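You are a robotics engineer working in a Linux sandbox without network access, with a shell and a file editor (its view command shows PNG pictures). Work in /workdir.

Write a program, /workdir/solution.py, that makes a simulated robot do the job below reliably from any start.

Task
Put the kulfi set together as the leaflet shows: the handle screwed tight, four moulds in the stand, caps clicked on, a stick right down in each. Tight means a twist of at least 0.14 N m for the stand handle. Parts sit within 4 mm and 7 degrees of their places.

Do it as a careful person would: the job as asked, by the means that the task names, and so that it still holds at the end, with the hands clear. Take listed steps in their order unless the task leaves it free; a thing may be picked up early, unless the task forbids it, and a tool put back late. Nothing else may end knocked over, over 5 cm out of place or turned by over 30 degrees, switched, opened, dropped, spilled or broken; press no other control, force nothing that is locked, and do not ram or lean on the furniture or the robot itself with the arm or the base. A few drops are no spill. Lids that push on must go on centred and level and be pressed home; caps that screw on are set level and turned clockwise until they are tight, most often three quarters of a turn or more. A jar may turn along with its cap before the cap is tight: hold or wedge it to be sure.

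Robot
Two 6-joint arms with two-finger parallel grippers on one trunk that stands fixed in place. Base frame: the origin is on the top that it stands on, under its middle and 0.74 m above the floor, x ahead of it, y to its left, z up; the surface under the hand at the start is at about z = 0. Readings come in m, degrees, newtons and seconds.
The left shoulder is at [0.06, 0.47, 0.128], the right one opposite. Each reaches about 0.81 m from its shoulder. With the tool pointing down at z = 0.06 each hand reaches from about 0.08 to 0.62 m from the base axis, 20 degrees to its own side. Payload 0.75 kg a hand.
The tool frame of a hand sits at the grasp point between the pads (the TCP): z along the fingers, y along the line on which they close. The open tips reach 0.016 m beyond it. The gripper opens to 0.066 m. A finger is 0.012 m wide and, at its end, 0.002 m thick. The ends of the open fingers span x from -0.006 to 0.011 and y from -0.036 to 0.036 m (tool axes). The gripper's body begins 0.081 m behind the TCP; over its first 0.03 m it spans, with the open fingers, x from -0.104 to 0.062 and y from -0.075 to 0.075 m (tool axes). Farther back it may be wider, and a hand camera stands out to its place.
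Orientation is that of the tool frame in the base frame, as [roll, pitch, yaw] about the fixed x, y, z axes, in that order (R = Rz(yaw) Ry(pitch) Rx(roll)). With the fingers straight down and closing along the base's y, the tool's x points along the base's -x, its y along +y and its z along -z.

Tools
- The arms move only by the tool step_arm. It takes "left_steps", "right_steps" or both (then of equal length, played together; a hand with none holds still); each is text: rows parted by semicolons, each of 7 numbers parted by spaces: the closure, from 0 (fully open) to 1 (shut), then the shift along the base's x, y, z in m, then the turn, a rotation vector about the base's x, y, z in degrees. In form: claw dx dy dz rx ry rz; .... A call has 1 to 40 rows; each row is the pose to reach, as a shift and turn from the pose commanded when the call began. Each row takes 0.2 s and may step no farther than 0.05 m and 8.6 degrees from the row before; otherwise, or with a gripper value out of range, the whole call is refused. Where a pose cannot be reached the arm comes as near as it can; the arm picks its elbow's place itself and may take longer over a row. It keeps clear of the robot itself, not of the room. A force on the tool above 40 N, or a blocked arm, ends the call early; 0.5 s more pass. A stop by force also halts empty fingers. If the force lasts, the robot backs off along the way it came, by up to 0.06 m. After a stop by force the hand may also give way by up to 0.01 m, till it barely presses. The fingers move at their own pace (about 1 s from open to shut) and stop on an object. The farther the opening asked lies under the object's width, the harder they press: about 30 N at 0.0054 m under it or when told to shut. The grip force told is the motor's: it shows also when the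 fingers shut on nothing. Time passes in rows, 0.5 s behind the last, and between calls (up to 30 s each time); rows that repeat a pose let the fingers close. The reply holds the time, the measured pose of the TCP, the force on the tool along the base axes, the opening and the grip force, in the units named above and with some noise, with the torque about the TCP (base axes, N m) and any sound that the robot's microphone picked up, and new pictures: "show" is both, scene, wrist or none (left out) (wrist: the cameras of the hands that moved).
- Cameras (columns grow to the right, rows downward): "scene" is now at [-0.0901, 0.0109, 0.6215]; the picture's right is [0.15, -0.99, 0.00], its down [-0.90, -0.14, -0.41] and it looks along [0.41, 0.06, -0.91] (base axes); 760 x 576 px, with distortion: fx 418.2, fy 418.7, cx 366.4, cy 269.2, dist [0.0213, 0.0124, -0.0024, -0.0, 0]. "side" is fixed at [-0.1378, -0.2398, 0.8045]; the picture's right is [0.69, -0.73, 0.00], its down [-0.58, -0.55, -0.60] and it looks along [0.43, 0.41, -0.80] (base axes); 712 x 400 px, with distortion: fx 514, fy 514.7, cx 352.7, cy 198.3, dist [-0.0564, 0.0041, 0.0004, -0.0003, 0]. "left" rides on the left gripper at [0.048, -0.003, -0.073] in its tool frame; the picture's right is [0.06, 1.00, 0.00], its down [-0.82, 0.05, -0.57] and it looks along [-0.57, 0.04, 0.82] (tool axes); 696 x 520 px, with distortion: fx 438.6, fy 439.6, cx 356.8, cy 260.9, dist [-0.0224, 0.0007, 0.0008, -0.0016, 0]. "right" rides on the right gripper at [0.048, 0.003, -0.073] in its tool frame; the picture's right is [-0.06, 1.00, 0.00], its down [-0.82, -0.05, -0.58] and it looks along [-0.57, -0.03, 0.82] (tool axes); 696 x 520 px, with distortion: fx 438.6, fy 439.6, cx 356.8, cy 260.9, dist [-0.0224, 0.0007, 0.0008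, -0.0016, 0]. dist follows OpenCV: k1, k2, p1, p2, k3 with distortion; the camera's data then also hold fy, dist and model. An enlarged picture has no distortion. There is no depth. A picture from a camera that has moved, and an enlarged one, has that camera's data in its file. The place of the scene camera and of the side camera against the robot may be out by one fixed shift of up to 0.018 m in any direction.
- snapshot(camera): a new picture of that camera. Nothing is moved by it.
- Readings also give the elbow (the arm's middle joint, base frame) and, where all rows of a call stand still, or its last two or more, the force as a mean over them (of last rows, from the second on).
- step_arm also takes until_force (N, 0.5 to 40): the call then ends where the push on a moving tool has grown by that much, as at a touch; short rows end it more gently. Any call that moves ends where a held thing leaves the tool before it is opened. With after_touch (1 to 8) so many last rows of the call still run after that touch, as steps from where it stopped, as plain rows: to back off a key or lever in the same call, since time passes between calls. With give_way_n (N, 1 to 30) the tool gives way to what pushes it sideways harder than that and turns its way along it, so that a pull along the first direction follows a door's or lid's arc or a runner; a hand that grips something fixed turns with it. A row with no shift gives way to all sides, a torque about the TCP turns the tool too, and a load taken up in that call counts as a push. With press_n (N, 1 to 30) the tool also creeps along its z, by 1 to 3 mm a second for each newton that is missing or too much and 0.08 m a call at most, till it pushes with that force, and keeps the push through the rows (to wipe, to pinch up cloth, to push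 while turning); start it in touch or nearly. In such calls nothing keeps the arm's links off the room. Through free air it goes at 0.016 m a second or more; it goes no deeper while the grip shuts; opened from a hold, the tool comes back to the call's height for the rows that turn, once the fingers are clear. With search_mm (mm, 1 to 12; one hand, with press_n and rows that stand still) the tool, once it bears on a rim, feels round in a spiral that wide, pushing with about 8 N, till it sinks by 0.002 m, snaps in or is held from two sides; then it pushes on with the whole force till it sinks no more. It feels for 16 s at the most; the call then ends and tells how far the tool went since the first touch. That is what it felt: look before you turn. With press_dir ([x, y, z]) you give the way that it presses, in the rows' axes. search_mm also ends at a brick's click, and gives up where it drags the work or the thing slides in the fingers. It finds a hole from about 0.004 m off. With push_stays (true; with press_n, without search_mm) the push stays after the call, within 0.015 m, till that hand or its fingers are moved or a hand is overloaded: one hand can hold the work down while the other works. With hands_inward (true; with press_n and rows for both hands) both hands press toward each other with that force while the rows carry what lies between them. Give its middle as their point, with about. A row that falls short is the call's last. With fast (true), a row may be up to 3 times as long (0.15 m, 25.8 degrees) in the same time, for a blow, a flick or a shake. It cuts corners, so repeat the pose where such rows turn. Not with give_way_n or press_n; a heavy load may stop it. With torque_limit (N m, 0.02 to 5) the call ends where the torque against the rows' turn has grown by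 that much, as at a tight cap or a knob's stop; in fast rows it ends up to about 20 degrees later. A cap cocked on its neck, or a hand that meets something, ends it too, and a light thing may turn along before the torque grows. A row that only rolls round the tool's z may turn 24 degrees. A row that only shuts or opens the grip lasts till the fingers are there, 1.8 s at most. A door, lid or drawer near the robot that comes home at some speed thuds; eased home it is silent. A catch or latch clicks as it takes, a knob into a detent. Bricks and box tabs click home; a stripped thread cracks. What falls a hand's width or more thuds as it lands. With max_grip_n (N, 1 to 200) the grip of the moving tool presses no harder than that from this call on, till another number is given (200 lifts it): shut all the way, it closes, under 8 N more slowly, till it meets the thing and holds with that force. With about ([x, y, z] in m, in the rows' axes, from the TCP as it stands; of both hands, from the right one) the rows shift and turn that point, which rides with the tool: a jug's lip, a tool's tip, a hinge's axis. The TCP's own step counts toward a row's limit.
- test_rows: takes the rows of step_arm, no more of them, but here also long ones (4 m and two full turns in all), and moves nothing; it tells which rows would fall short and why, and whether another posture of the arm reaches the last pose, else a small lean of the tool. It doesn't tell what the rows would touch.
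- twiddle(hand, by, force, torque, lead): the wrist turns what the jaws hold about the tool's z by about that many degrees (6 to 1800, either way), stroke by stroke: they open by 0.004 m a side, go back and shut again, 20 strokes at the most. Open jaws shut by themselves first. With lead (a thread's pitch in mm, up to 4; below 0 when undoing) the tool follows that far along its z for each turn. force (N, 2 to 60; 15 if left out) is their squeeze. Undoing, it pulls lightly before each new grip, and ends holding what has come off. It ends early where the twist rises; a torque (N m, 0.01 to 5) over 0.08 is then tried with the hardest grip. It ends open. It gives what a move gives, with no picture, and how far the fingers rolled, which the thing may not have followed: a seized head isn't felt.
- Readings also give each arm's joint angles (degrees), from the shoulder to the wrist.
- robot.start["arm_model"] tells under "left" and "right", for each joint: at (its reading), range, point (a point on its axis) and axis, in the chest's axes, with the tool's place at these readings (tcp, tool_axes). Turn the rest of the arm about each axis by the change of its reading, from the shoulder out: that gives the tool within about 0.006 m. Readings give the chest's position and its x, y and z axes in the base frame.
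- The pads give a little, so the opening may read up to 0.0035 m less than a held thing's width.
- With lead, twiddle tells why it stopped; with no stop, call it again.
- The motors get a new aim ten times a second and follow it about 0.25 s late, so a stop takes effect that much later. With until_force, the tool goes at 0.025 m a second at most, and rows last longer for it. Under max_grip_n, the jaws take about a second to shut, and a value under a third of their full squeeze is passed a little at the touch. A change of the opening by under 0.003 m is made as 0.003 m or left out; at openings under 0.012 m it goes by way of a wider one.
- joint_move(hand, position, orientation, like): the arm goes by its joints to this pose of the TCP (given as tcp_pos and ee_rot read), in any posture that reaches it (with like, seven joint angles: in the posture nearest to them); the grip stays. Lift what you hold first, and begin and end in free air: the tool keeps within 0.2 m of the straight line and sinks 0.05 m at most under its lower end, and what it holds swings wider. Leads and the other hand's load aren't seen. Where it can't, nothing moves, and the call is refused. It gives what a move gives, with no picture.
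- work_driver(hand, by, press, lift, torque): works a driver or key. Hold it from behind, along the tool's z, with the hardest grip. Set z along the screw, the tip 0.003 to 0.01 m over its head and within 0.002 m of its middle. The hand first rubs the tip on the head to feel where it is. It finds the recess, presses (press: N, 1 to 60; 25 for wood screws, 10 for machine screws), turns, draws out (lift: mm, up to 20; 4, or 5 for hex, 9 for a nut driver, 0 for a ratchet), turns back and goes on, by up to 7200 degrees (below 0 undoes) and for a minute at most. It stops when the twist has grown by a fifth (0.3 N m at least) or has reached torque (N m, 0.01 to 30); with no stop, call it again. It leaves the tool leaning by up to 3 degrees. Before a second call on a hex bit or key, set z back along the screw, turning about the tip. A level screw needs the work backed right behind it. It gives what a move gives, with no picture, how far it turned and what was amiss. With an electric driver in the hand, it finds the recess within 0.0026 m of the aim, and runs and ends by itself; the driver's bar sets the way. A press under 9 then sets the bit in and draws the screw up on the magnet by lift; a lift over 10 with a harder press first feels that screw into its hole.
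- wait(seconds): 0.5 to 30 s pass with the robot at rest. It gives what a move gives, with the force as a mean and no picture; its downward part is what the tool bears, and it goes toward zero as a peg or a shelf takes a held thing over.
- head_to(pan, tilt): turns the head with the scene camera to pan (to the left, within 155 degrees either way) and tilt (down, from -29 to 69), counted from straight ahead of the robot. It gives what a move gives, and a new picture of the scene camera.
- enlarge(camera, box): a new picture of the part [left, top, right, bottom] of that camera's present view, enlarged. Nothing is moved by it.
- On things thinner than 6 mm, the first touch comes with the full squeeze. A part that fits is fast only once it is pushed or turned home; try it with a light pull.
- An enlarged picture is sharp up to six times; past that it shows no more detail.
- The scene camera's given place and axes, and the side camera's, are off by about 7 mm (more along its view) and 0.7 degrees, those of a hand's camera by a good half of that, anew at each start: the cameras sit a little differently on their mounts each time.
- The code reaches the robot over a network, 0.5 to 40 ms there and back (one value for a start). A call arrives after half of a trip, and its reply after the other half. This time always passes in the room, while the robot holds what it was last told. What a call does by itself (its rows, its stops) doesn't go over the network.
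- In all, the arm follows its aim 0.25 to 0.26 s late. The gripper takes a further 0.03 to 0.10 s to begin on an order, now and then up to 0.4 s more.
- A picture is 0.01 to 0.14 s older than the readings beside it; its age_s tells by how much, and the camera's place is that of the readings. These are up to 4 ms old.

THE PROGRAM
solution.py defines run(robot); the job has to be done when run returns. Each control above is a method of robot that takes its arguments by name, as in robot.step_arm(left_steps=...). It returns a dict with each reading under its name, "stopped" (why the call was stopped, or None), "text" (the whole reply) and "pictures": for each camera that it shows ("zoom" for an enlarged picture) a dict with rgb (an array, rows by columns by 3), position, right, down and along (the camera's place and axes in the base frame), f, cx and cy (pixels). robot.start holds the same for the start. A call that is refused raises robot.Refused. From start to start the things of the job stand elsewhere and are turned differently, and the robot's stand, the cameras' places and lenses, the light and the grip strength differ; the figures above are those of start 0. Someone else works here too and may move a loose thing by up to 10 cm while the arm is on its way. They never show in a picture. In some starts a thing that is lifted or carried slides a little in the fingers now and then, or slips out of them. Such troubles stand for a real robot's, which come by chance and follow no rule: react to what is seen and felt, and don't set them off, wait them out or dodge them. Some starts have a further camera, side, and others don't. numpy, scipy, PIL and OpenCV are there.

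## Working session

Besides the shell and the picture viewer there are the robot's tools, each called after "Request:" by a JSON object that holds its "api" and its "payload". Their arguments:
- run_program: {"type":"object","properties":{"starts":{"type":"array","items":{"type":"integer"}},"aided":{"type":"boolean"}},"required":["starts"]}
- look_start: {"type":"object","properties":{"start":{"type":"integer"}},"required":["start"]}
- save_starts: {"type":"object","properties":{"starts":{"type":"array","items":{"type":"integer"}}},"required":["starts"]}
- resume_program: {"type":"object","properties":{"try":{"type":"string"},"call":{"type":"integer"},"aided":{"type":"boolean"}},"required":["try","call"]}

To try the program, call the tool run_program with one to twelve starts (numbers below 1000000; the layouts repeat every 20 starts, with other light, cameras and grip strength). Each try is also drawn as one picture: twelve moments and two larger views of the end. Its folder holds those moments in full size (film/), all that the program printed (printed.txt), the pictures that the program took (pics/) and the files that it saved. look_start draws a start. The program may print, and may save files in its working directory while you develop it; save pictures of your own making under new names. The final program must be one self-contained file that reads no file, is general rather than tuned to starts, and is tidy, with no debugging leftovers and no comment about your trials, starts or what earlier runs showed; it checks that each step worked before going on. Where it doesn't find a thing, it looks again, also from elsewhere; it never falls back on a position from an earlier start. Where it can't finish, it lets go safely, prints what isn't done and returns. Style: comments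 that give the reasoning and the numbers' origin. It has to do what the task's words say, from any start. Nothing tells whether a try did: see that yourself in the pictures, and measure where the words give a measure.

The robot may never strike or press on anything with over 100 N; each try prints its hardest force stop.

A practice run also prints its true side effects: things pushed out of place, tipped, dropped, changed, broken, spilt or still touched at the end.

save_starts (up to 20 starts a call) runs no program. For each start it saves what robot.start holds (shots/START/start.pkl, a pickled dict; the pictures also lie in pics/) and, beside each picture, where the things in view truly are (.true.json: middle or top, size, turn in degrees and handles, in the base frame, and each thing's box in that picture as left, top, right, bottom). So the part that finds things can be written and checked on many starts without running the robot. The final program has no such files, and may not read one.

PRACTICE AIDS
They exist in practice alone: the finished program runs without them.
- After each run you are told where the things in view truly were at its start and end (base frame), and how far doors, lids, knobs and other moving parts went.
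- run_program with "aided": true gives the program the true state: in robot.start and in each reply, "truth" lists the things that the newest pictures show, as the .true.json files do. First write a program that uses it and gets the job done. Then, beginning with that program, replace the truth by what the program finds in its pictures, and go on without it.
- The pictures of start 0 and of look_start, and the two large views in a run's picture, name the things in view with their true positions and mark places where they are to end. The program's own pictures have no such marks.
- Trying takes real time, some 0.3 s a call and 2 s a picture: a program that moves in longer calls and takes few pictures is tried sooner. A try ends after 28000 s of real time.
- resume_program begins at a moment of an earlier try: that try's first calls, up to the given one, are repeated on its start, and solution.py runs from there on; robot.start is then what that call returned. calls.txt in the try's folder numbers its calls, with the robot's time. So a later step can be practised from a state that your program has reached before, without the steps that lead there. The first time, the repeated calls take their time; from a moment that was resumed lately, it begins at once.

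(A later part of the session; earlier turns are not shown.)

```bash
cd /workdir; sed -i "s/t\['tilt'\], t\['yaw'\]) for t in STATE\['truth'\]\]/t.get('tilt'), t.get('yaw')) for t in STATE['truth'] if 'cloth' not in t['name']]/" dev/harness.py; grep -v 'checkpoint\|seek leaf\|seek .* tray\|seek stick' runs/022_start101/log.txt | awk '/PLAN cap/{f=1} f' | cut -c1-200 | head -90
```

```text
[325 536s] PLAN cap 1.8 (334.4,7.3,5.0) z(-1.8,0.3,1.00) left 20 1
[328 550s] sight cap 0.77 [ 2.2 -0.9  1.1]mm [-0.2  1.6 -0.3]deg
[330 552s] sight cap 0.74 [-0.8 -0.1 -0.9]mm [ 0.4  0.2 -0. ]deg
[333 557s] gripped cap 0.0461 [ 0.5 -0.6  0.3]mm [ 0.2 -0.1 -0.1]deg
[335 558s] in hand cap 0.73 [-0.7  0.1 -0.6]mm [-0.3 -0.2  0.1]deg 0.0461
[337 564s] in hand cap 0.74 [ 0.2 -0.  -0.1]mm [ 0.   0.1 -0. ]deg 0.0461
[338 564s] sight mould 0.8 [-1.1 -0.8 -0.2]mm [-0.3  0.5  0. ]deg
[342 569s] down 3 [-0.1 -0.9 -0.9]mm [-0.2 -0.4  0.1]deg
[344 571s] landed [-0.6 -0.6  1.8]mm [-0.  -0.1 -0.2]deg
[347 575s] sight cap 0.77 [-0.5  0.2  1.2]mm [ 0.1 -0.  -0. ]deg
[347 575s] placed [-1.  -0.4  3. ]mm [ 0.5  0.2 60. ]deg
[350 578s] sight cap 0.77 [ 0.2 -0.9  1.3]mm [ 0.  -0.1 -0.1]deg
[352 580s] sight cap 0.76 [-0.6  0.5 -0.4]mm [-0.1  0.4 -0. ]deg
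[358 586s] press 12 [-0.2 -0.3  1.4]mm [-0.3  0.1 -0. ]deg None [] [0.6, -1.2, 12.0]
[359 587s] press 16 [-0.1 -0.6  1. ]mm [-0.4  0.  -0.1]deg None [] [1.2, -2.6, 16.3]
[360 588s] press 20 [-0.3  0.2 -0.1]mm [-0.3  0.4  0.2]deg None ['heard: snap'] [-0.6, -0.1, 18.1]
[362 591s] PLAN cap 1.9 (273.2,-48.4,5.1) z(-1.6,0.3,1.00) left 20 0
[365 599s] sight cap 0.74 [ 1.3 -4.  -0.2]mm [-0.   1.7 -0.1]deg
[367 600s] sight cap 0.71 [1.3 2.9 0.6]mm [ 0.2  0.1 -0. ]deg
[373 607s] gripped cap 0.0457 [-0.1  0.6 -0.1]mm [ 0.8 -0.2  0.2]deg
[375 609s] in hand cap 0.72 [ 1.1  0.1 -1.3]mm [ 0.6 -0.  -0.2]deg 0.0457
[377 615s] in hand cap 0.76 [ 0.2 -0.  -0.2]mm [ 0.1  0.  -0. ]deg 0.0457
[378 615s] sight mould 0.8 [ 0.8  1.5 -0.4]mm [ 0.2 -0.2 -0. ]deg
[381 620s] down 3 [ 0.6 -0.1 -0.7]mm [-0.1 -0.2 -0.1]deg
[383 622s] landed [-0.   0.7  1.5]mm [ 0.3 -0.  -0. ]deg
[386 625s] sight cap 0.78 [ 0.3 -0.4  0.9]mm [-0.7  0.1 -0.1]deg
[386 625s] placed [0.3 0.4 2.4]mm [  -0.    -0.1 -120.6]deg
[389 628s] sight cap 0.78 [0.7 0.7 1. ]mm [-0.4  0.2  0. ]deg
[391 630s] sight cap 0.75 [ 0.   0.3 -0.4]mm [ 0.3 -0.4  0. ]deg
[394 634s] press 12 [1.1 1.  1.1]mm [ 0.4 -0.4 -0.2]deg None [] [-0.3, -0.5, 13.0]
[395 635s] press 16 [1.1 0.8 0.9]mm [ 0.3 -0.6 -0.1]deg None [] [2.6, -0.4, 20.4]
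[396 636s] press 20 [0.9 0.9 0.7]mm [ 0.3 -0.7 -0.4]deg None [] [3.4, -1.4, 22.9]
[397 637s] press 24 [0.7 1.2 0.4]mm [ 0.3 -0.8 -0.8]deg None [] [3.6, -2.1, 27.7]
[398 638s] press 28 [0.6 1.3 0.3]mm [ 0.3 -0.9 -0.7]deg None [] [4.9, -2.9, 29.9]
[399 639s] press 32 [0.5 1.5 0.2]mm [ 0.5 -1.  -0.8]deg None [] [1.9, -0.8, 32.9]
[400 640s] press 36 [0.5 1.7 0.2]mm [ 0.6 -1.  -0.8]deg None [] [3.0, -1.7, 35.0]
[403 643s] sight cap 0.77 [0.6 0.2 1.1]mm [0.1 0.2 0. ]deg
[403 643s] PLAN cap 1.4 (306.9,244.5,83.7) z(0.0,0.1,1.00) left 20 0
[406 648s] sight cap 0.79 [0.5 0.1 0.1]mm [ 0.3 -0.4  0.1]deg
[408 650s] sight cap 0.77 [-1.1 -0.8 -1.2]mm [-0.3  0.3 -0. ]deg
[412 656s] gripped cap 0.0457 [-0.3 -0.9 -0.1]mm [-0.3 -0.1 -0.1]deg
[414 657s] in hand cap 0.77 [ 0.3  0.2 -0.9]mm [ 0.   0.1 -0. ]deg 0.0457
[416 659s] in hand cap 0.78 [-0.   0.1  0.1]mm [-0.2 -0.1  0.1]deg 0.0457
[417 659s] sight mould 0.77 [  2.1 -10.1   1.9]mm [ 1.6 -1.3 -0.2]deg
[419 662s] down 3 [-0.3  1.8 -0.4]mm [ 0.3 -0.   0.2]deg
[421 664s] landed [-0.5  1.3  1.2]mm [0.2 0.  0.1]deg
[424 668s] sight cap 0.59 [-0.3  1.   1.9]mm [ 4.3 -0.7  1.1]deg
[424 668s] placed [-0.9  2.4  3.1]mm [ 4.2 -1.4 11.7]deg
[427 671s] sight cap 0.39 [1.  0.5 1.8]mm [ 0.1 -1.   0. ]deg
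[427 671s] TROUBLE the cap is not where it was
[428 671s] truth [('stand', [310, 191, 32], 0, -131.0), ('mould', [362, 195, 48], 0, 147.0), ('stick', [211, -130, 72], 0, -89.0), ('mould', [307, 241, 51], 14, 171.0), ('stick', [256, -130, 72], 0, -
[436 678s] stand 0.73 (309.7,192.3,-0.7) z(-0.4,-0.2,1.00)
[436 678s] seated mould 3 0.81 [-0.5 -0.9  0.2]mm [-0.7  0.7 -0. ]deg
[436 678s] seated mould 2 0.82 [-0.6  1.1 -1.7]mm [-0.2  0.2  0.1]deg
[436 678s] seated cap 0 0.31 [-0.5  1.1  0.3]mm [-0.2  0.7  0. ]deg
[436 678s] seek cap 0.83 (210.9,5.6,3.4) z(-0.7,0.1,1.00)
[436 678s] seek cap 0.65 (305.7,233.1,82.7) z(-2.7,-5.0,1.00)
[436 678s] seek cap 0.79 (396.9,-47.4,4.6) z(-2.8,0.1,1.00)
[437 678s] vs truth stand[-1, 1, -1] mould[-2, 0, 0] stick[-2, 1, 0] mould[-2, 2, -3] stick[-2, 1, 0] mould[-1, 1, 0] stick[-4, 2, -1] mould[-1, 0, 0] stick[-2, 1, -1] cap[-1, 1, -1] cap[0, 1, -2] cap
[437 678s] PLAN cap 1.4 (305.7,233.1,82.7) z(-2.7,-5.0,1.00) left 20 0
[440 689s] sight cap 0.61 [-1.5 -1.3  0.2]mm [ 4.2 -0.   2.9]deg
[442 691s] sight cap 0.7 [0.4 2.5 1.4]mm [4.2 0.1 2.4]deg
[445 695s] gripped cap 0.0467 [-0.3 -0.1 -1.1]mm [ 0.2 -0.   0. ]deg
[447 696s] in hand cap 0.75 [-0.2  0.1 -1. ]mm [-0.2 -0.2  0.1]deg 0.0467
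[449 698s] in hand cap 0.77 [-0. -0. -0.]mm [ 0.  -0.2 -0. ]deg 0.0467
[450 698s] sight mould 0.76 [ 1.2 -8.2  2.9]mm [ 1.6 -1.3 -0.2]deg
[454 704s] down 3 [-0.4  0.4  0.4]mm [0.  0.3 0.1]deg
[456 706s] landed [-0.3  0.4  1.6]mm [ 0.4  0.1 -0.2]deg
[459 709s] sight cap 0.58 [-1.7  1.7  0.8]mm [ 3.3 -1.8  0.1]deg
[459 709s] placed [-2.   2.3  2.4]mm [ 4.1 -1.1 -9.7]deg
[462 713s] sight cap 0.57 [-3.6 -9.3  2.9]mm [ 3.5 -2.7  0. ]deg
[464 714s] sight cap 0.55 [1.2 1.  1. ]mm [ 2.3 -0.9  0.8]deg
[466 716s] sight cap 0.69 [-0.1  0.6 -1.5]mm [ 5.9 -1.7  2.5]deg
[469 720s] press 12 [1.  0.1 1.8]mm [ 0.2 -0.2 -0.3]deg None [] [1.0, -1.9, 12.3]
[470 721s] press 16 [ 0.7 -0.   1.5]mm [ 0.1 -0.2 -0.3]deg None [] [-2.2, 0.1, 13.8]
[471 722s] press 20 [ 0.2 -0.1  1.2]mm [ 0.4 -0.4 -0.6]deg None [] [0.1, -2.1, 18.6]
[472 723s] press 24 [ 0.  -0.2  1.1]mm [ 0.4 -0.4 -0.7]deg None [] [1.1, -3.8, 19.9]
[473 724s] press 28 [-0.  -0.4  0.9]mm [ 0.3 -0.4 -0.6]deg None [] [2.4, -4.4, 24.5]
[474 725s] press 32 [-0.4 -0.7  0.6]mm [ 0.5 -0.6 -1. ]deg None [] [-0.5, -2.8, 26.6]
[475 726s] press 36 [-0.5 -0.7  0.5]mm [ 0.6 -0.6 -1. ]deg None [] [1.1, -4.8, 31.0]
[478 729s] sight cap 0.7 [-0.4 -0.1  2.4]mm [ 2.  -0.9 -0.3]deg
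[478 729s] PLAN cap 1.3 (302.4,235.0,86.8) z(-5.7,-13.7,0.97) left 35 0
[481 734s] sight cap 0.71 [ 0.4  1.2 -1. ]mm [ 0.8 -0.3 -0. ]deg
[483 736s] sight cap 0.71 [-0.9 -2.  -1.5]mm [-0.3  0.2  0.2]deg
[489 743s] gripped cap 0.0467 [ 0.8  0.6 -0.8]mm [-0.3  0.2 -0.3]deg
[491 745s] in hand cap 0.77 [ 0.   0.  -1.1]mm [ 0.3 -2.6 -0.2]deg 0.0466
[493 747s] in hand cap 0.81 [-0.1 -0.   0.1]mm [ 0.  -0.1 -0. ]deg 0.0466
[494 747s] sight mould 0.53 [-3.1  3.2  1.5]mm [ 0.2  0.5 -0.1]deg
[496 750s] down 3 [ 1.3 -0.6  1. ]mm [-0.2 -0.1  0. ]deg
[498 752s] landed [1.  0.9 1.1]mm [ 0.4 -0.4 -0.3]deg
```

```bash
cd /workdir && for r in 103 107; do echo == $r; grep 'PLAN\|TROUBLE' runs/022_start$r/log.txt | cut -c1-160; done; grep -v 'checkpoint\|seek leaf\|seek .* tray\|seek stick' runs/022_start107/log.txt | tail -52 | cut -c1-180
```

```text
== 103
[67 116s] PLAN handle 7.0 (412.9,-228.9,3.5) z(-0.1,-0.1,1.00) right 20 (120.0,60.0,0.0) z(0.0,0.0,1.00)
[89 157s] PLAN handle 0.6 (120.3,59.1,0.7) z(-0.1,0.1,1.00) left 0 0
[224 365s] PLAN mould 2.5 (205.0,326.0,29.5) z(57.3,0.2,-0.00) left 75 2
[247 408s] PLAN mould 2.5 (205.4,245.9,29.3) z(57.3,0.3,-0.00) left 75 0
[270 446s] PLAN mould 3.0 (333.3,326.5,29.3) z(57.3,0.2,0.00) left 75 1
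[296 487s] PLAN mould 8.0 (333.7,246.3,29.4) z(57.3,0.3,0.00) left 90 (82.2,21.8,11.0) z(49.2,-28.4,0.12)
[320 533s] PLAN mould 0.9 (83.7,23.7,10.4) z(49.5,-28.1,0.12) right 45 3
[348 580s] PLAN cap 1.9 (344.7,-93.8,4.6) z(-1.5,0.3,1.00) right 20 3
[383 626s] PLAN cap 2.0 (283.0,-149.1,4.3) z(-1.2,0.6,1.00) right 35 2
[419 686s] PLAN cap 2.4 (220.9,-94.4,4.2) z(-0.7,0.3,1.00) left 20 1
[453 733s] PLAN cap inf (525.0,-269.3,23.9) z(22.3,52.8,-0.02) left 20 0
[453 733s] TROUBLE no hand can bring a cap to the stand
[463 748s] PLAN cap inf (540.7,-272.1,23.5) z(14.3,55.5,-0.00) left 20 0
[463 748s] TROUBLE no hand can bring a cap to the stand
== 107
[68 132s] PLAN handle 7.5 (456.4,-228.8,3.0) z(-0.1,-0.1,1.00) right 45 (120.0,60.0,0.0) z(0.0,0.0,1.00)
[89 172s] PLAN handle 1.2 (123.3,55.1,0.2) z(-0.3,0.2,1.00) left 0 0
[223 381s] PLAN mould 2.4 (249.7,327.0,29.5) z(57.3,0.1,0.00) left 75 0
[247 426s] PLAN mould 2.6 (250.0,247.1,29.2) z(57.3,-0.0,-0.00) left 75 3
[273 466s] PLAN mould 2.8 (377.9,327.0,29.5) z(57.3,0.1,0.00) left 75 2
[296 505s] PLAN mould 7.9 (378.2,247.1,29.2) z(57.3,-0.0,0.00) left 90 (158.2,57.8,11.0) z(28.4,-49.2,0.12)
[315 549s] PLAN mould 1.1 (152.8,56.7,11.7) z(26.5,-50.3,0.12) right 45 1
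[343 598s] PLAN cap 2.1 (326.6,-148.6,3.6) z(-1.7,1.1,1.00) right 20 0
[383 664s] PLAN cap 2.3 (264.6,-93.5,3.4) z(-1.0,0.3,1.00) right 35 1
[423 724s] PLAN cap 4.0 (388.5,-93.4,3.9) z(-2.1,0.3,1.00) left 50 3
[437 754s] TROUBLE the left arm finds no free way
[448 775s] PLAN cap 0.7 (387.5,-91.3,48.6) z(0.1,-0.0,1.00) left 50 3
[476 815s] PLAN cap 5.9 (450.8,-148.5,3.2) z(-2.1,0.4,1.00) left 50 2
[515 868s] PLAN cap 1.7 (408.7,83.9,83.4) z(-0.1,0.1,1.00) left 35 2
[529 882s] TROUBLE the mould is not where it was
[540 890s] PLAN cap 0.9 (407.1,82.6,122.6) z(-0.0,0.0,1.00) left 35 2
[543 899s] TROUBLE the mould is not where it was
[554 907s] PLAN cap inf (410.3,85.9,121.3) z(1.8,7.9,0.99) left 27 False
[554 907s] TROUBLE no hand can bring a cap to the stand
[473 812s] press 20 [-1.4  0.4  0.5]mm [ 0.4 -0.3 -0.6]deg None [] [2.2, -2.1, 18.5]
[474 813s] press 24 [-1.3  1.1 -0.5]mm [ 0.6 -0.4 -0.7]deg None ['heard: snap'] [1.5, -0.8, 19.5]
[476 815s] PLAN cap 5.9 (450.8,-148.5,3.2) z(-2.1,0.4,1.00) left 50 2
[479 824s] sight cap 0.75 [ 0.4 -0.2  1.1]mm [0.3 1.5 0. ]deg
[481 827s] sight cap 0.78 [ 0.3  0.8 -0. ]mm [ 0.   0.5 -0. ]deg
[484 831s] gripped cap 0.0459 [-0.  -0.2  1.1]mm [0.2 0.1 0.1]deg
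[486 832s] in hand cap 0.81 [-0.   0.1 -0.7]mm [ 0.3  0.1 -0.3]deg 0.0459
[488 837s] in hand cap 0.8 [ 0.4  0.  -0.2]mm [ 0.  0. -0.]deg 0.0459
[489 837s] sight mould 0.78 [ 1.2  2.5 -0.6]mm [ 0.8 -0.  -0. ]deg
[491 841s] down 3 [ 0.2 -1.9  5.1]mm [-0.7  0.   0.1]deg
[493 843s] landed [-0.5 -0.1  1.2]mm [ 0.5 -0.5 -0.5]deg
[496 847s] sight cap 0.79 [-0.1  0.1  0.4]mm [-1.3  0.6 -0. ]deg
[496 847s] placed [-0.4  0.2  1.5]mm [ -0.5  -0.8 129.5]deg
[499 851s] sight cap 0.78 [1.2 1.5 0.9]mm [-0.1 -0.1 -0. ]deg
[501 852s] sight cap 0.78 [-0.4 -0.1 -0.3]mm [-0.   0.1 -0. ]deg
[506 858s] press 12 [0.6 1.  0.9]mm [ 0.1 -0.1  0. ]deg None [] [-0.7, 2.0, 10.2]
[507 859s] press 16 [0.2 0.9 0.7]mm [ 0.2 -0.2 -0.2]deg None [] [-3.4, 2.1, 12.6]
[508 860s] press 20 [0.4 1.  0.6]mm [ 0.3 -0.3 -0.2]deg None [] [2.8, -1.4, 18.1]
[509 861s] press 24 [0.5 1.  0.4]mm [ 0.2 -0.4 -0.1]deg None [] [5.4, -4.0, 22.0]
[510 862s] press 28 [-0.4  1.3  0.2]mm [ 0.4 -0.2 -0.3]deg None [] [1.2, -0.2, 23.7]
[511 864s] press 32 [-0.4  1.4  0.2]mm [ 0.4 -0.3 -0.3]deg None [] [2.7, -2.0, 27.9]
[512 865s] press 36 [-0.7  1.6  0. ]mm [ 0.5 -0.3 -0.5]deg None [] [-1.9, 0.6, 29.5]
[515 868s] sight cap 0.78 [-0.  -0.1  0.7]mm [-0.1 -0.1 -0. ]deg
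[515 868s] PLAN cap 1.7 (408.7,83.9,83.4) z(-0.1,0.1,1.00) left 35 2
[518 872s] sight cap 0.76 [ 0.3  0.1 -0.4]mm [0.2 0.  0. ]deg
[520 874s] sight cap 0.77 [-0.3 -0.2 -0.1]mm [-0.1  0.   0. ]deg
[524 879s] gripped cap 0.0456 [ 0.5 -0.9  1.1]mm [-0.8  0.2  0.1]deg
[526 881s] in hand cap 0.81 [-0.9  0.2 -0.1]mm [ 0.  -0.4 -0. ]deg 0.0456
[528 882s] in hand cap 0.81 [-0.  0.  0.]mm [ 0. -0. -0.]deg 0.0456
[529 882s] sight mould 0.28 [-1.2 -3.5  0.4]mm [-0.1 -0.4  0. ]deg
[529 882s] TROUBLE the mould is not where it was
[530 882s] truth [('stand', [365, 59, 32], 0, -110.0), ('mould', [317, 38, 48], 0, -109.0), ('stick', [265, -230, 72], 0, -90.0), ('mould', [344, 106, 48], 0, 169.0), ('stick', [31
[539 890s] stand 0.75 (362.3,61.2,0.0) z(-0.4,-0.1,1.00)
[539 890s] seated mould 2 0.48 [-0.8  1.1  0.6]mm [0.4 1.2 0.2]deg
[540 890s] vs truth stand[-3, 2, -1] mould[-2, 2, 0] stick[-4, 2, 0] mould[-4, 1, 0] stick[-4, 2, 0] mould[65, -419, -176] stick[-5, 3, -1] mould[-3, 1, 0] stick[-3, 2, -1] cap[-3,
[540 890s] PLAN cap 0.9 (407.1,82.6,122.6) z(-0.0,0.0,1.00) left 35 2
[542 899s] in hand cap 0.77 [-1.1  0.2  0.7]mm [-1.  -8.6  0.5]deg 0.0454
[543 899s] sight mould 0.32 [8.4 5.7 1.2]mm [-0.6  0.3 -0. ]deg
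[543 899s] TROUBLE the mould is not where it was
[544 899s] truth [('stand', [365, 59, 32], 0, -110.0), ('mould', [317, 38, 48], 0, -109.0), ('stick', [265, -230, 72], 0, -90.0), ('mould', [344, 106, 48], 0, 169.0), ('stick', [31
[553 907s] stand 0.75 (362.3,61.2,-0.1) z(-0.4,-0.1,1.00)
[553 907s] seated mould 2 0.47 [-0.8  1.2  0.6]mm [0.6 1.2 0.2]deg
[553 907s] seek mould 0.35 (250.4,232.0,29.5) z(57.3,-1.2,0.01)
[553 907s] seek mould 0.35 (236.5,310.7,30.3) z(57.2,3.4,-0.01)
[553 907s] seek mould 0.39 (373.2,250.3,29.5) z(57.3,-2.0,-0.01)
[553 907s] seek mould 0.5 (372.5,323.0,30.3) z(57.3,-1.1,-0.01)
[553 907s] seek mould 0.49 (408.0,83.9,4.0) z(1.1,-0.5,1.00)
[553 907s] seek mould 0.49 (408.0,83.9,4.0) z(1.1,-0.5,1.00)
[553 907s] seek mould 0.82 (556.1,-86.8,11.5) z(-10.8,-55.9,0.11)
[554 907s] vs truth stand[-3, 2, -1] mould[-2, 2, 0] stick[-4, 2, 0] mould[-4, 1, 0] stick[-4, 2, 0] mould[64, -416, -180] stick[-5, 3, -1] mould[-3, 1, 0] stick[-3, 2, -1] cap[-3,
[554 907s] PLAN cap inf (410.3,85.9,121.3) z(1.8,7.9,0.99) left 27 False
[554 907s] TROUBLE no hand can bring a cap to the stand
```

```bash
cd /workdir && for r in runs/022_start*; do echo == $r; grep -o "^[0-9]* .*heard.*" $r/detail.txt | awk '{printf "%s:", $1; for(i=1;i<=NF;i++) if ($i ~ /heard/) {for(j=i+1;j<=NF;j++) printf "%s ", $j}; printf " "}'; echo; grep 'press\|placed' $r/log.txt | awk '/placed/{p=$0} /press 12/{printf "\n%s | ", substr(p,1,60)} /press/{gsub(/\[/,"",$0); gsub(/\]/," ",$0); printf "%s:%s%s ", $4, $7, ($0 ~ /snap/ ? "*" : "")}'; echo; done
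```

```text
== runs/022_start101
360:snap']  384:snap']  

[347 575s] placed [-1.  -0.4  3. ]mm [ 0.5  0.2 60. ]deg | 12:1.4 16:1. 20:-0.1* 
[386 625s] placed [0.3 0.4 2.4]mm [  -0.    -0.1 -120.6]deg | 12:1.1 16:0.9 20:0.7 24:0.4 28:0.3 32:0.2 36:0.2 
[459 709s] placed [-2.   2.3  2.4]mm [ 4.1 -1.1 -9.7]deg | 12:1.8 16:1.5 20:1.2 24:1.1 28:0.9 32:0.6 36:0.5 
[501 756s] placed [0.8 1.2 0.3]mm [ -0.3  -0.6 -10.7]deg | 12:1.1 16:0.9 20:0.8 24:0.6 28:0.5 32:0.4 36:0.3 
== runs/022_start103
381:snap']  417:snap']  451:snap']  

[368 609s] placed [ 0.3 -0.2  1.5]mm [-0.2  0.5 -0. ]deg | 12:0.5 16:0.4 20:0.3 24:-0.4* 
[403 657s] placed [-0.1 -0.2  1.7]mm [-0.   0.2 79.7]deg | 12:0.7 16:0.5 20:0.3 24:0.2 28:-1.* 
[440 718s] placed [ 0.2 -0.2  1.9]mm [ -0.2  -0.2 -20.8]deg | 12:0.3 16:0.1 20:0.2 24:-0.8* 
== runs/022_start104
418:snap']  452:snap']  487:snap']  527:snap']  

[402 694s] placed [0.1 0.5 1.9]mm [  -0.1   -0.7 -179.6]deg | 12:1.4 16:1.1 20:0.9 24:-0.1* 
[440 747s] placed [ 0.3 -0.2  1.9]mm [ 0.1  0.4 39.7]deg | 12:0.6 16:0.4 20:0.3 24:-0.8* 
[476 802s] placed [-0.5  0.8  1.6]mm [-0.2 -0.  50.6]deg | 12:0.8 16:0.5 20:0.4 24:-0.8* 
[513 858s] placed [-0.1 -0.1  1.2]mm [  0.3  -0.3 130. ]deg | 12:0.6 16:0.3 20:-0.6* 
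== runs/022_start105
356:snap']  397:snap']  430:snap']  472:snap']  

[345 560s] placed [-0.8  0.4  1.7]mm [ -0.4  -0.5 -69.8]deg | 12:0.4 16:0.2 20:-0.1 24:-1.* 
[383 615s] placed [-0.1  0.1  1.2]mm [  -0.     0.2 -119.6]d | 12:0.8 16:0.5 20:0.2 24:-0.8* 
[420 664s] placed [-0.7 -0.9  1.7]mm [ -0.4  -0.1 129.2]deg | 12:0.6 16:0.2 20:-0.5* 
[457 720s] placed [-0.1 -0.   1.7]mm [ -0.2   0.2 -60.1]deg | 12:0.4 16:0.2 20:-0.1 24:-0.9* 
== runs/022_start107
381:snap']  421:snap']  474:snap']  494:snap']  

[366 635s] placed [-0.3  0.   2.1]mm [  0.4  -0.2 -70.1]deg | 12:1.1 16:0.8 20:0.1 24:-0.6* 
[410 709s] placed [1.3 2.9 2.2]mm [ -0.1   0.2 160.7]deg | 12:0.7 16:0.7 20:0.6 24:-0.5* 
[459 796s] placed [ 0.5 -0.3  1.8]mm [ -0.5  -0.2 100.1]deg | 12:0.9 16:0.7 20:0.5 24:-0.5* 
[496 847s] placed [-0.4  0.2  1.5]mm [ -0.5  -0.8 129.5]deg | 12:0.9 16:0.7 20:0.6 24:0.4 28:0.2 32:0.2 36:0. 
== runs/022_start111
363:snap']  396:snap']  433:snap']  475:snap']  

[351 566s] placed [-0.  -0.7  1.5]mm [ -0.   -0.  -79.9]deg | 12:0.4 16:0.3 20:0.2 24:-0.3 28:-0.8* 
[385 613s] placed [-0.4  0.4  1.8]mm [-0.   0.2  9. ]deg | 12:0.8 16:0.6 20:0.2 24:-0.4* 
[422 663s] placed [0.5 0.  1.3]mm [ -0.1  -0.2 109.1]deg | 12:0.5 16:0.3 20:0.3 24:-1.* 
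[458 717s] placed [0.8 0.7 2.4]mm [  0.8   0.2 150.3]deg | 12:0.5 16:0.2 20:0.2 24:-0.8* 
== runs/022_start113
382:snap']  417:snap']  455:snap']  495:snap']  

[371 641s] placed [-0.3  0.6  1.5]mm [  0.2  -0.1 -10.2]deg | 12:0.2 16:0.1 20:-0.2 24:-1.* 
[406 693s] placed [ 0.3 -0.   2.1]mm [ 0.7 -0.3 90.2]deg | 12:0.7 16:0.5 20:0.3 24:-0.5* 
[442 754s] placed [ 0.5 -0.   1.3]mm [-0.2  0.1 10. ]deg | 12:0.7 16:0.3 20:0.2 24:0.1 28:-0.8* 
[481 812s] placed [-0.   0.3  1.4]mm [-0.  -0.2 -9.5]deg | 12:0.5 16:0.2 20:0.2 24:0. 28:-1.* 
== runs/022_start118
392:snap']  430:snap']  474:snap']  518:snap']  

[377 650s] placed [-0.1 -0.8  2.1]mm [ -0.6   0.6 120. ]deg | 12:0.9 16:0.7 20:0.5 24:-0.3* 
[416 720s] placed [1.2 2.  1.3]mm [  0.    0.2 -20.4]deg | 12:0.6 16:0.5 20:0.4 24:-0.6* 
[460 789s] placed [ 0.3 -0.5  1.1]mm [  0.1   0.2 150.1]deg | 12:1.4 16:1.1 20:0.6 24:0.3 28:-0.4* 
[503 854s] placed [ 0.7 -1.   1.8]mm [-0.2  0.  -0.2]deg | 12:0.6 16:0.4 20:-0.4* 
```

```bash
cd /workdir && awk '$1>=378 && $1<=403' runs/022_start101/detail.txt | cut -c1-200; grep -v 'checkpoint\|seek leaf\|seek .* tray\|seek stick' runs/022_start103/log.txt | awk '/TROUBLE/{f=1} f' | cut -c1-200 | head -20;  grep 'seek cap [0-9]' runs/022_start103/log.txt | cut -c1-100 | head -20; grep -h 'vs truth' runs/022_start*/log.txt | cut -c1-260 | head -20
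```

```text
378 615.2 snapshot {'camera': 'left'}  
379 617.2 step_arm {'left_steps': 6}  [0.3053, 0.2387, 0.1263] [0.0, -2.4, 3.2] [0.09, 0.08, 0.02] 0.0457 []
380 618.1 step_arm {'left_steps': 2}  [0.3068, 0.2379, 0.1265] [-3.1, 1.3, -1.3] [0.02, 0.11, 0.0] 0.0457 []
381 619.6 step_arm {'left_steps': 5}  [0.3083, 0.2379, 0.1121] [1.7, 0.1, 4.3] [0.08, 0.12, 0.03] 0.0457 []
382 620.7 step_arm {'left_steps': 3}  [0.3076, 0.2387, 0.111] [-0.8, -0.2, 3.2] [-0.14, -0.21, -0.02] 0.0457 []
383 621.6 step_arm {'left_steps': 2}  [0.3076, 0.2386, 0.1112] [-0.3, 1.5, -1.7] [-0.07, -0.07, -0.06] 0.0457 []
384 622.9 step_arm {'left_steps': 3}  [0.3077, 0.2389, 0.1111] [0.7, 0.5, -1.8] [-0.05, -0.03, -0.02] 0.0609 ['heard: snap']
385 625.0 step_arm {'left_steps': 8}  [0.3116, 0.2576, 0.1769] [-0.7, -1.2, -5.7] [-0.09, -0.08, 0.01] 0.0609 []
386 625.0 snapshot {'camera': 'left'}  
387 627.2 step_arm {'left_steps': 3}  [0.3117, 0.2579, 0.1797] [-1.5, -0.2, -3.8] [0.02, -0.12, 0.0] 0.0269 []
388 628.5 step_arm {'left_steps': 3}  [0.3201, 0.2633, 0.1657] [2.0, -0.3, 4.2] [0.09, 0.11, 0.04] 0.0269 []
389 628.5 snapshot {'camera': 'left'}  
390 630.0 step_arm {'left_steps': 4}  [0.3159, 0.2485, 0.1449] [1.1, 0.2, 3.6] [0.08, 0.07, -0.03] 0.0269 []
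391 630.0 snapshot {'camera': 'left'}  
392 631.5 step_arm {'left_steps': 4}  [0.3135, 0.2448, 0.1318] [1.6, 0.7, 4.2] [0.05, 0.11, 0.03] 0.0269 []
393 632.6 step_arm {'left_steps': 3}  [0.3128, 0.2397, 0.1291] [2.7, 0.3, 4.3] [-0.07, 0.05, -0.13] 0.0269 []
394 633.8 step_arm {'left_steps': 3}  [0.313, 0.2406, 0.1248] [-0.3, -0.5, 13.0] [0.02, 0.09, 0.02] 0.0269 []
395 634.9 step_arm {'left_steps': 3}  [0.3131, 0.2404, 0.1246] [2.6, -0.4, 20.4] [0.21, 0.29, -0.05] 0.0269 []
396 636.0 step_arm {'left_steps': 3}  [0.3129, 0.2405, 0.1244] [3.4, -1.4, 22.9] [0.08, 0.3, 0.07] 0.0269 []
397 637.1 step_arm {'left_steps': 3}  [0.3127, 0.2408, 0.124] [3.6, -2.1, 27.7] [0.26, 0.09, 0.03] 0.0269 []
398 638.2 step_arm {'left_steps': 3}  [0.3126, 0.2409, 0.1239] [4.9, -2.9, 29.9] [0.19, 0.16, -0.16] 0.0269 []
399 639.3 step_arm {'left_steps': 3}  [0.3124, 0.2411, 0.1238] [1.9, -0.8, 32.9] [0.02, 0.07, -0.17] 0.0269 []
400 640.4 step_arm {'left_steps': 3}  [0.3124, 0.2413, 0.1237] [3.0, -1.7, 35.0] [0.04, 0.0, 0.02] 0.0269 []
401 641.3 step_arm {'left_steps': 2}  [0.3122, 0.2404, 0.1251] [3.9, -0.9, 2.2] [0.09, 0.06, -0.13] 0.0269 []
402 643.0 step_arm {'left_steps': 6}  [0.3196, 0.2629, 0.1647] [-1.0, 0.1, -4.7] [-0.05, -0.12, -0.01] 0.0269 []
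403 643.0 snapshot {'camera': 'left'}  
[453 733s] TROUBLE no hand can bring a cap to the stand
[454 733s] truth [('stand', [304, 68, 32], 0, -120.0), ('mould', [254, 55, 48], 0, -107.0), ('stick', [215, -230, 72], 0, -90.0), ('mould', [354, 83, 48], 0, 151.0), ('stick', [260, -232, 72], 1, -90.
[462 748s] stand 0.77 (307.1,69.2,1.3) z(-0.3,-0.2,1.00)
[462 748s] seated mould 0 0.78 [ 0.2  1.3 -0.3]mm [0.2 0.3 0.1]deg
[462 748s] seek cap 0.73 (540.7,-272.1,23.5) z(14.3,55.5,-0.00)
[463 748s] vs truth stand[3, 1, 0] mould[4, 1, 0] stick[4, 1, 0] mould[3, -1, 0] stick[4, 1, 0] mould[3, 0, 0] stick[2, 2, 0] mould[4, 1, 0] stick[11, -3, 0] cap[3, 0, 0] cap[4, 1, 0] cap[4, 1, 0] cap
[463 748s] PLAN cap inf (540.7,-272.1,23.5) z(14.3,55.5,-0.00) left 20 0
[463 748s] TROUBLE no hand can bring a cap to the stand
[11 12s] seek cap 0.8 (220.9,-71.7,4.2) z(-0.6,0.2,1.00)
[11 12s] seek cap 0.79 (283.4,-125.9,4.1) z(-1.1,0.4,1.00)
[11 12s] seek cap 0.78 (344.5,-70.2,4.5) z(-1.4,0.2,1.00)
[11 12s] seek cap 0.78 (407.0,-124.5,4.1) z(-1.2,0.3,1.00)
[66 116s] seek cap 0.31 (221.5,-76.7,4.7) z(-0.6,0.0,1.00)
[66 116s] seek cap 0.33 (294.1,-121.2,4.3) z(-1.1,0.6,1.00)
[66 116s] seek cap 0.36 (353.2,-67.5,4.2) z(-1.2,1.8,1.00)
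[66 116s] seek cap 0.33 (396.1,-116.3,3.9) z(-1.1,1.2,1.00)
[66 116s] seek cap 0.8 (220.9,-94.4,4.2) z(-0.7,0.3,1.00)
[66 116s] seek cap 0.79 (283.0,-149.1,4.3) z(-1.2,0.6,1.00)
[66 116s] seek cap 0.77 (525.0,-269.3,23.9) z(22.3,52.8,-0.02)
[66 116s] seek cap 0.77 (344.7,-93.8,4.6) z(-1.5,0.3,1.00)
[462 748s] seek cap 0.73 (540.7,-272.1,23.5) z(14.3,55.5,-0.00)
[67 120s] vs truth stand[-1, 1, -1] mould[-1, 1, 0] stick[-2, 1, -1] mould[0, 1, -1] stick[-1, 1, -1] mould[0, 1, 0] stick[-4, 2, -1] mould[0, 1, -1] stick[-2, 1, -1] cap[-1, 1, 0] cap[-2, 1, 1] cap[-2, 1, 1] cap[-2, 1, 1] handle[-2, 1, 0] {'leaflet': 1, 'cap 
[437 678s] vs truth stand[-1, 1, -1] mould[-2, 0, 0] stick[-2, 1, 0] mould[-2, 2, -3] stick[-2, 1, 0] mould[-1, 1, 0] stick[-4, 2, -1] mould[-1, 0, 0] stick[-2, 1, -1] cap[-1, 1, -1] cap[0, 1, -2] cap[-1, 1, 0] cap[-2, 1, 1] handle[-1, 1, -1] {'leaflet': 1, 'c
[551 806s] vs truth stand[-1, 1, -1] mould[-2, 0, 0] stick[-1, 1, 0] mould[53, -46, -3] stick[-2, 1, -1] mould[-1, 2, 0] stick[-3, 2, -1] mould[0, 0, 0] stick[-2, 1, 0] cap[-1, 1, -1] cap[-2, 1, 1] cap[-1, 2, 0] cap[-1, 1, 0] handle[-1, 1, -1] {'leaflet': 1, '
[559 806s] vs truth stand[-1, 1, -1] mould[-2, 0, 0] stick[-2, 1, -1] mould[53, -46, -3] stick[-2, 1, -1] mould[-1, 2, 0] stick[-3, 2, -1] mould[0, 0, 0] stick[-2, 1, -1] cap[-1, 1, -1] cap[-2, 1, 1] cap[-1, 2, 0] cap[-1, 1, 0] handle[-1, 1, -1] {'leaflet': 1,
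[567 806s] vs truth stand[-1, 1, -1] mould[-2, 0, 0] stick[-2, 1, 0] mould[53, -46, -3] stick[-2, 1, -1] mould[-1, 2, 0] stick[-3, 2, -1] mould[0, 0, 0] stick[-2, 1, -1] cap[-1, 1, -1] cap[-2, 1, 1] cap[-1, 2, 0] cap[-1, 1, 0] handle[-1, 1, -1] {'leaflet': 1, 
[575 806s] vs truth stand[-1, 1, -1] mould[-2, 0, 0] stick[-2, 1, 0] mould[53, -46, -3] stick[-1, 1, -1] mould[-1, 2, 0] stick[-3, 2, -1] mould[0, 0, 0] stick[-2, 1, -1] cap[-1, 1, -1] cap[-2, 1, 1] cap[-1, 2, 0] cap[-1, 1, 0] handle[-1, 1, -1] {'leaflet': 1, 
[583 806s] vs truth stand[-1, 1, -1] mould[-2, 0, 0] stick[-1, 1, -1] mould[53, -46, -3] stick[-1, 1, -1] mould[-1, 2, 0] stick[-4, 2, -1] mould[0, 0, 0] stick[-2, 1, 0] cap[-1, 1, -2] cap[-2, 1, 1] cap[-1, 2, 0] cap[-1, 1, -1] handle[-1, 1, -1] {'leaflet': 1,
[591 806s] vs truth stand[-1, 1, -1] mould[-2, 0, 0] stick[-2, 1, 0] mould[53, -46, -3] stick[-2, 1, -1] mould[-1, 2, 0] stick[-3, 2, -1] mould[0, 0, 0] stick[-2, 1, -1] cap[-1, 1, -2] cap[-2, 1, 1] cap[-1, 2, 0] cap[-1, 1, -1] handle[-1, 1, -1] {'leaflet': 1,
[599 806s] vs truth stand[-1, 1, -1] mould[-2, 0, 0] stick[-1, 1, 0] mould[53, -46, -3] stick[-2, 1, -1] mould[-1, 2, 0] stick[-4, 2, -1] mould[0, 0, 0] stick[-2, 1, 0] cap[-1, 1, -2] cap[-2, 1, 1] cap[-1, 2, 0] cap[-1, 1, -1] handle[-1, 1, -1] {'leaflet': 1, 
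[607 806s] vs truth stand[-1, 1, -1] mould[-2, 0, 0] stick[-2, 1, 0] mould[53, -46, -3] stick[-1, 1, -1] mould[-1, 2, 0] stick[-3, 2, -1] mould[0, 0, 0] stick[-2, 1, -1] cap[-1, 1, -2] cap[-2, 1, 1] cap[-1, 2, 0] cap[-1, 1, -1] handle[-1, 1, -1] {'leaflet': 1,
[615 806s] vs truth stand[-1, 1, -1] mould[-2, 0, 0] stick[-2, 1, 0] mould[53, -46, -3] stick[-2, 1, -1] mould[-1, 2, 0] stick[-3, 2, -1] mould[0, 0, 0] stick[-2, 1, -1] cap[-1, 1, -2] cap[-2, 1, 1] cap[-1, 2, 0] cap[-1, 1, -1] handle[-1, 1, -1] {'leaflet': 1,
[67 116s] vs truth stand[4, 1, -1] mould[3, 1, 0] stick[4, 1, 0] mould[3, 1, -1] stick[4, 1, 0] mould[3, 2, 0] stick[3, 2, -1] mould[4, 2, -1] stick[11, -2, 0] cap[4, 1, 0] cap[4, 1, 0] cap[3, 1, 1] cap[-59, 56, 1] handle[5, 1, -1] {'leaflet': 1, 'cap tray': 1
[463 748s] vs truth stand[3, 1, 0] mould[4, 1, 0] stick[4, 1, 0] mould[3, -1, 0] stick[4, 1, 0] mould[3, 0, 0] stick[2, 2, 0] mould[4, 1, 0] stick[11, -3, 0] cap[3, 0, 0] cap[4, 1, 0] cap[4, 1, 0] cap[140, -111, 8] handle[3, 1, 0] {'leaflet': 1, 'cap tray': 1,
[67 115s] vs truth stand[-1, -1, -1] mould[1, -1, -1] stick[-3, -1, 0] mould[1, -1, -1] stick[-2, -1, 0] mould[2, -2, -1] stick[-4, -1, -1] mould[1, -2, -1] stick[-3, -2, -1] cap[-1, -1, -1] cap[-2, -2, -1] cap[-1, -2, -1] cap[-2, -3, -1] handle[-1, -3, -2] {'
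[294 483s] vs truth stand[-1, -2, -1] mould[-1, -3, 0] stick[-3, -1, 0] mould[-1, -1, 0] stick[-3, -1, 0] mould[2, -2, -1] stick[-5, -1, -1] mould[88, -209, -242] stick[-3, -2, -1] cap[-2, -1, -1] cap[-2, -2, -1] cap[-2, -2, -1] cap[-2, -3, -1] handle[-1, -2, 
[664 1089s] vs truth stand[-1, -2, -1] mould[0, -1, 0] stick[0, -2, 0] mould[-1, -2, 0] stick[0, -1, 1] mould[-1, -1, 0] stick[-1, -2, 0] mould[-1, -2, 0] stick[-1, -1, 0] cap[-1, -2, 0] cap[-1, -1, 0] cap[0, -1, 0] cap[-1, -2, 0] handle[-1, -2, -1] {'leaflet'
[67 117s] vs truth stand[-1, 3, -1] mould[-3, 3, 0] stick[2, 3, 0] mould[-2, 3, -1] stick[2, 3, -1] mould[-3, 5, 0] stick[0, 4, -1] mould[-2, 5, -1] stick[2, 4, -1] cap[1, 2, 1] cap[1, 3, 1] cap[0, 4, 1] cap[1, 5, 1] handle[2, 5, 0] {'leaflet': 1, 'cap tray': 
[607 951s] vs truth stand[-1, 3, -1] mould[-1, 4, 0] stick[-2, 2, 1] mould[-2, 2, 0] stick[-1, 3, 1] mould[-1, 3, 0] stick[-1, 4, 0] mould[0, 3, 0] stick[-1, 3, 0] cap[-1, 3, 0] cap[-1, 4, 0] cap[-2, 2, 0] cap[0, 3, 0] handle[-1, 3, -1] {'leaflet': 1, 'cap tra
[68 132s] vs truth stand[-3, 2, -1] mould[-2, 2, 0] stick[-3, 2, 0] mould[-2, 2, -1] stick[-3, 2, -1] mould[-2, 2, 0] stick[-5, 3, -1] mould[-2, 2, -1] stick[-3, 2, 0] cap[-3, 2, -1] cap[-3, 2, 0] cap[-3, 2, 0] cap[-2, 1, -1] handle[-2, 1, -1] {'leaflet': 1, '
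[448 775s] vs truth stand[-3, 2, -1] mould[-2, 2, 0] stick[-4, 2, 0] mould[-3, 0, 0] stick[-4, 2, 0] mould[-3, 1, 0] stick[-5, 3, -1] mould[-3, 1, 0] stick[-3, 2, -1] cap[-3, 1, 0] cap[-2, 2, 0] cap[23, -488, -180] cap[-3, 2, -1] handle[-3, 2, -1] {'leaflet': 
```

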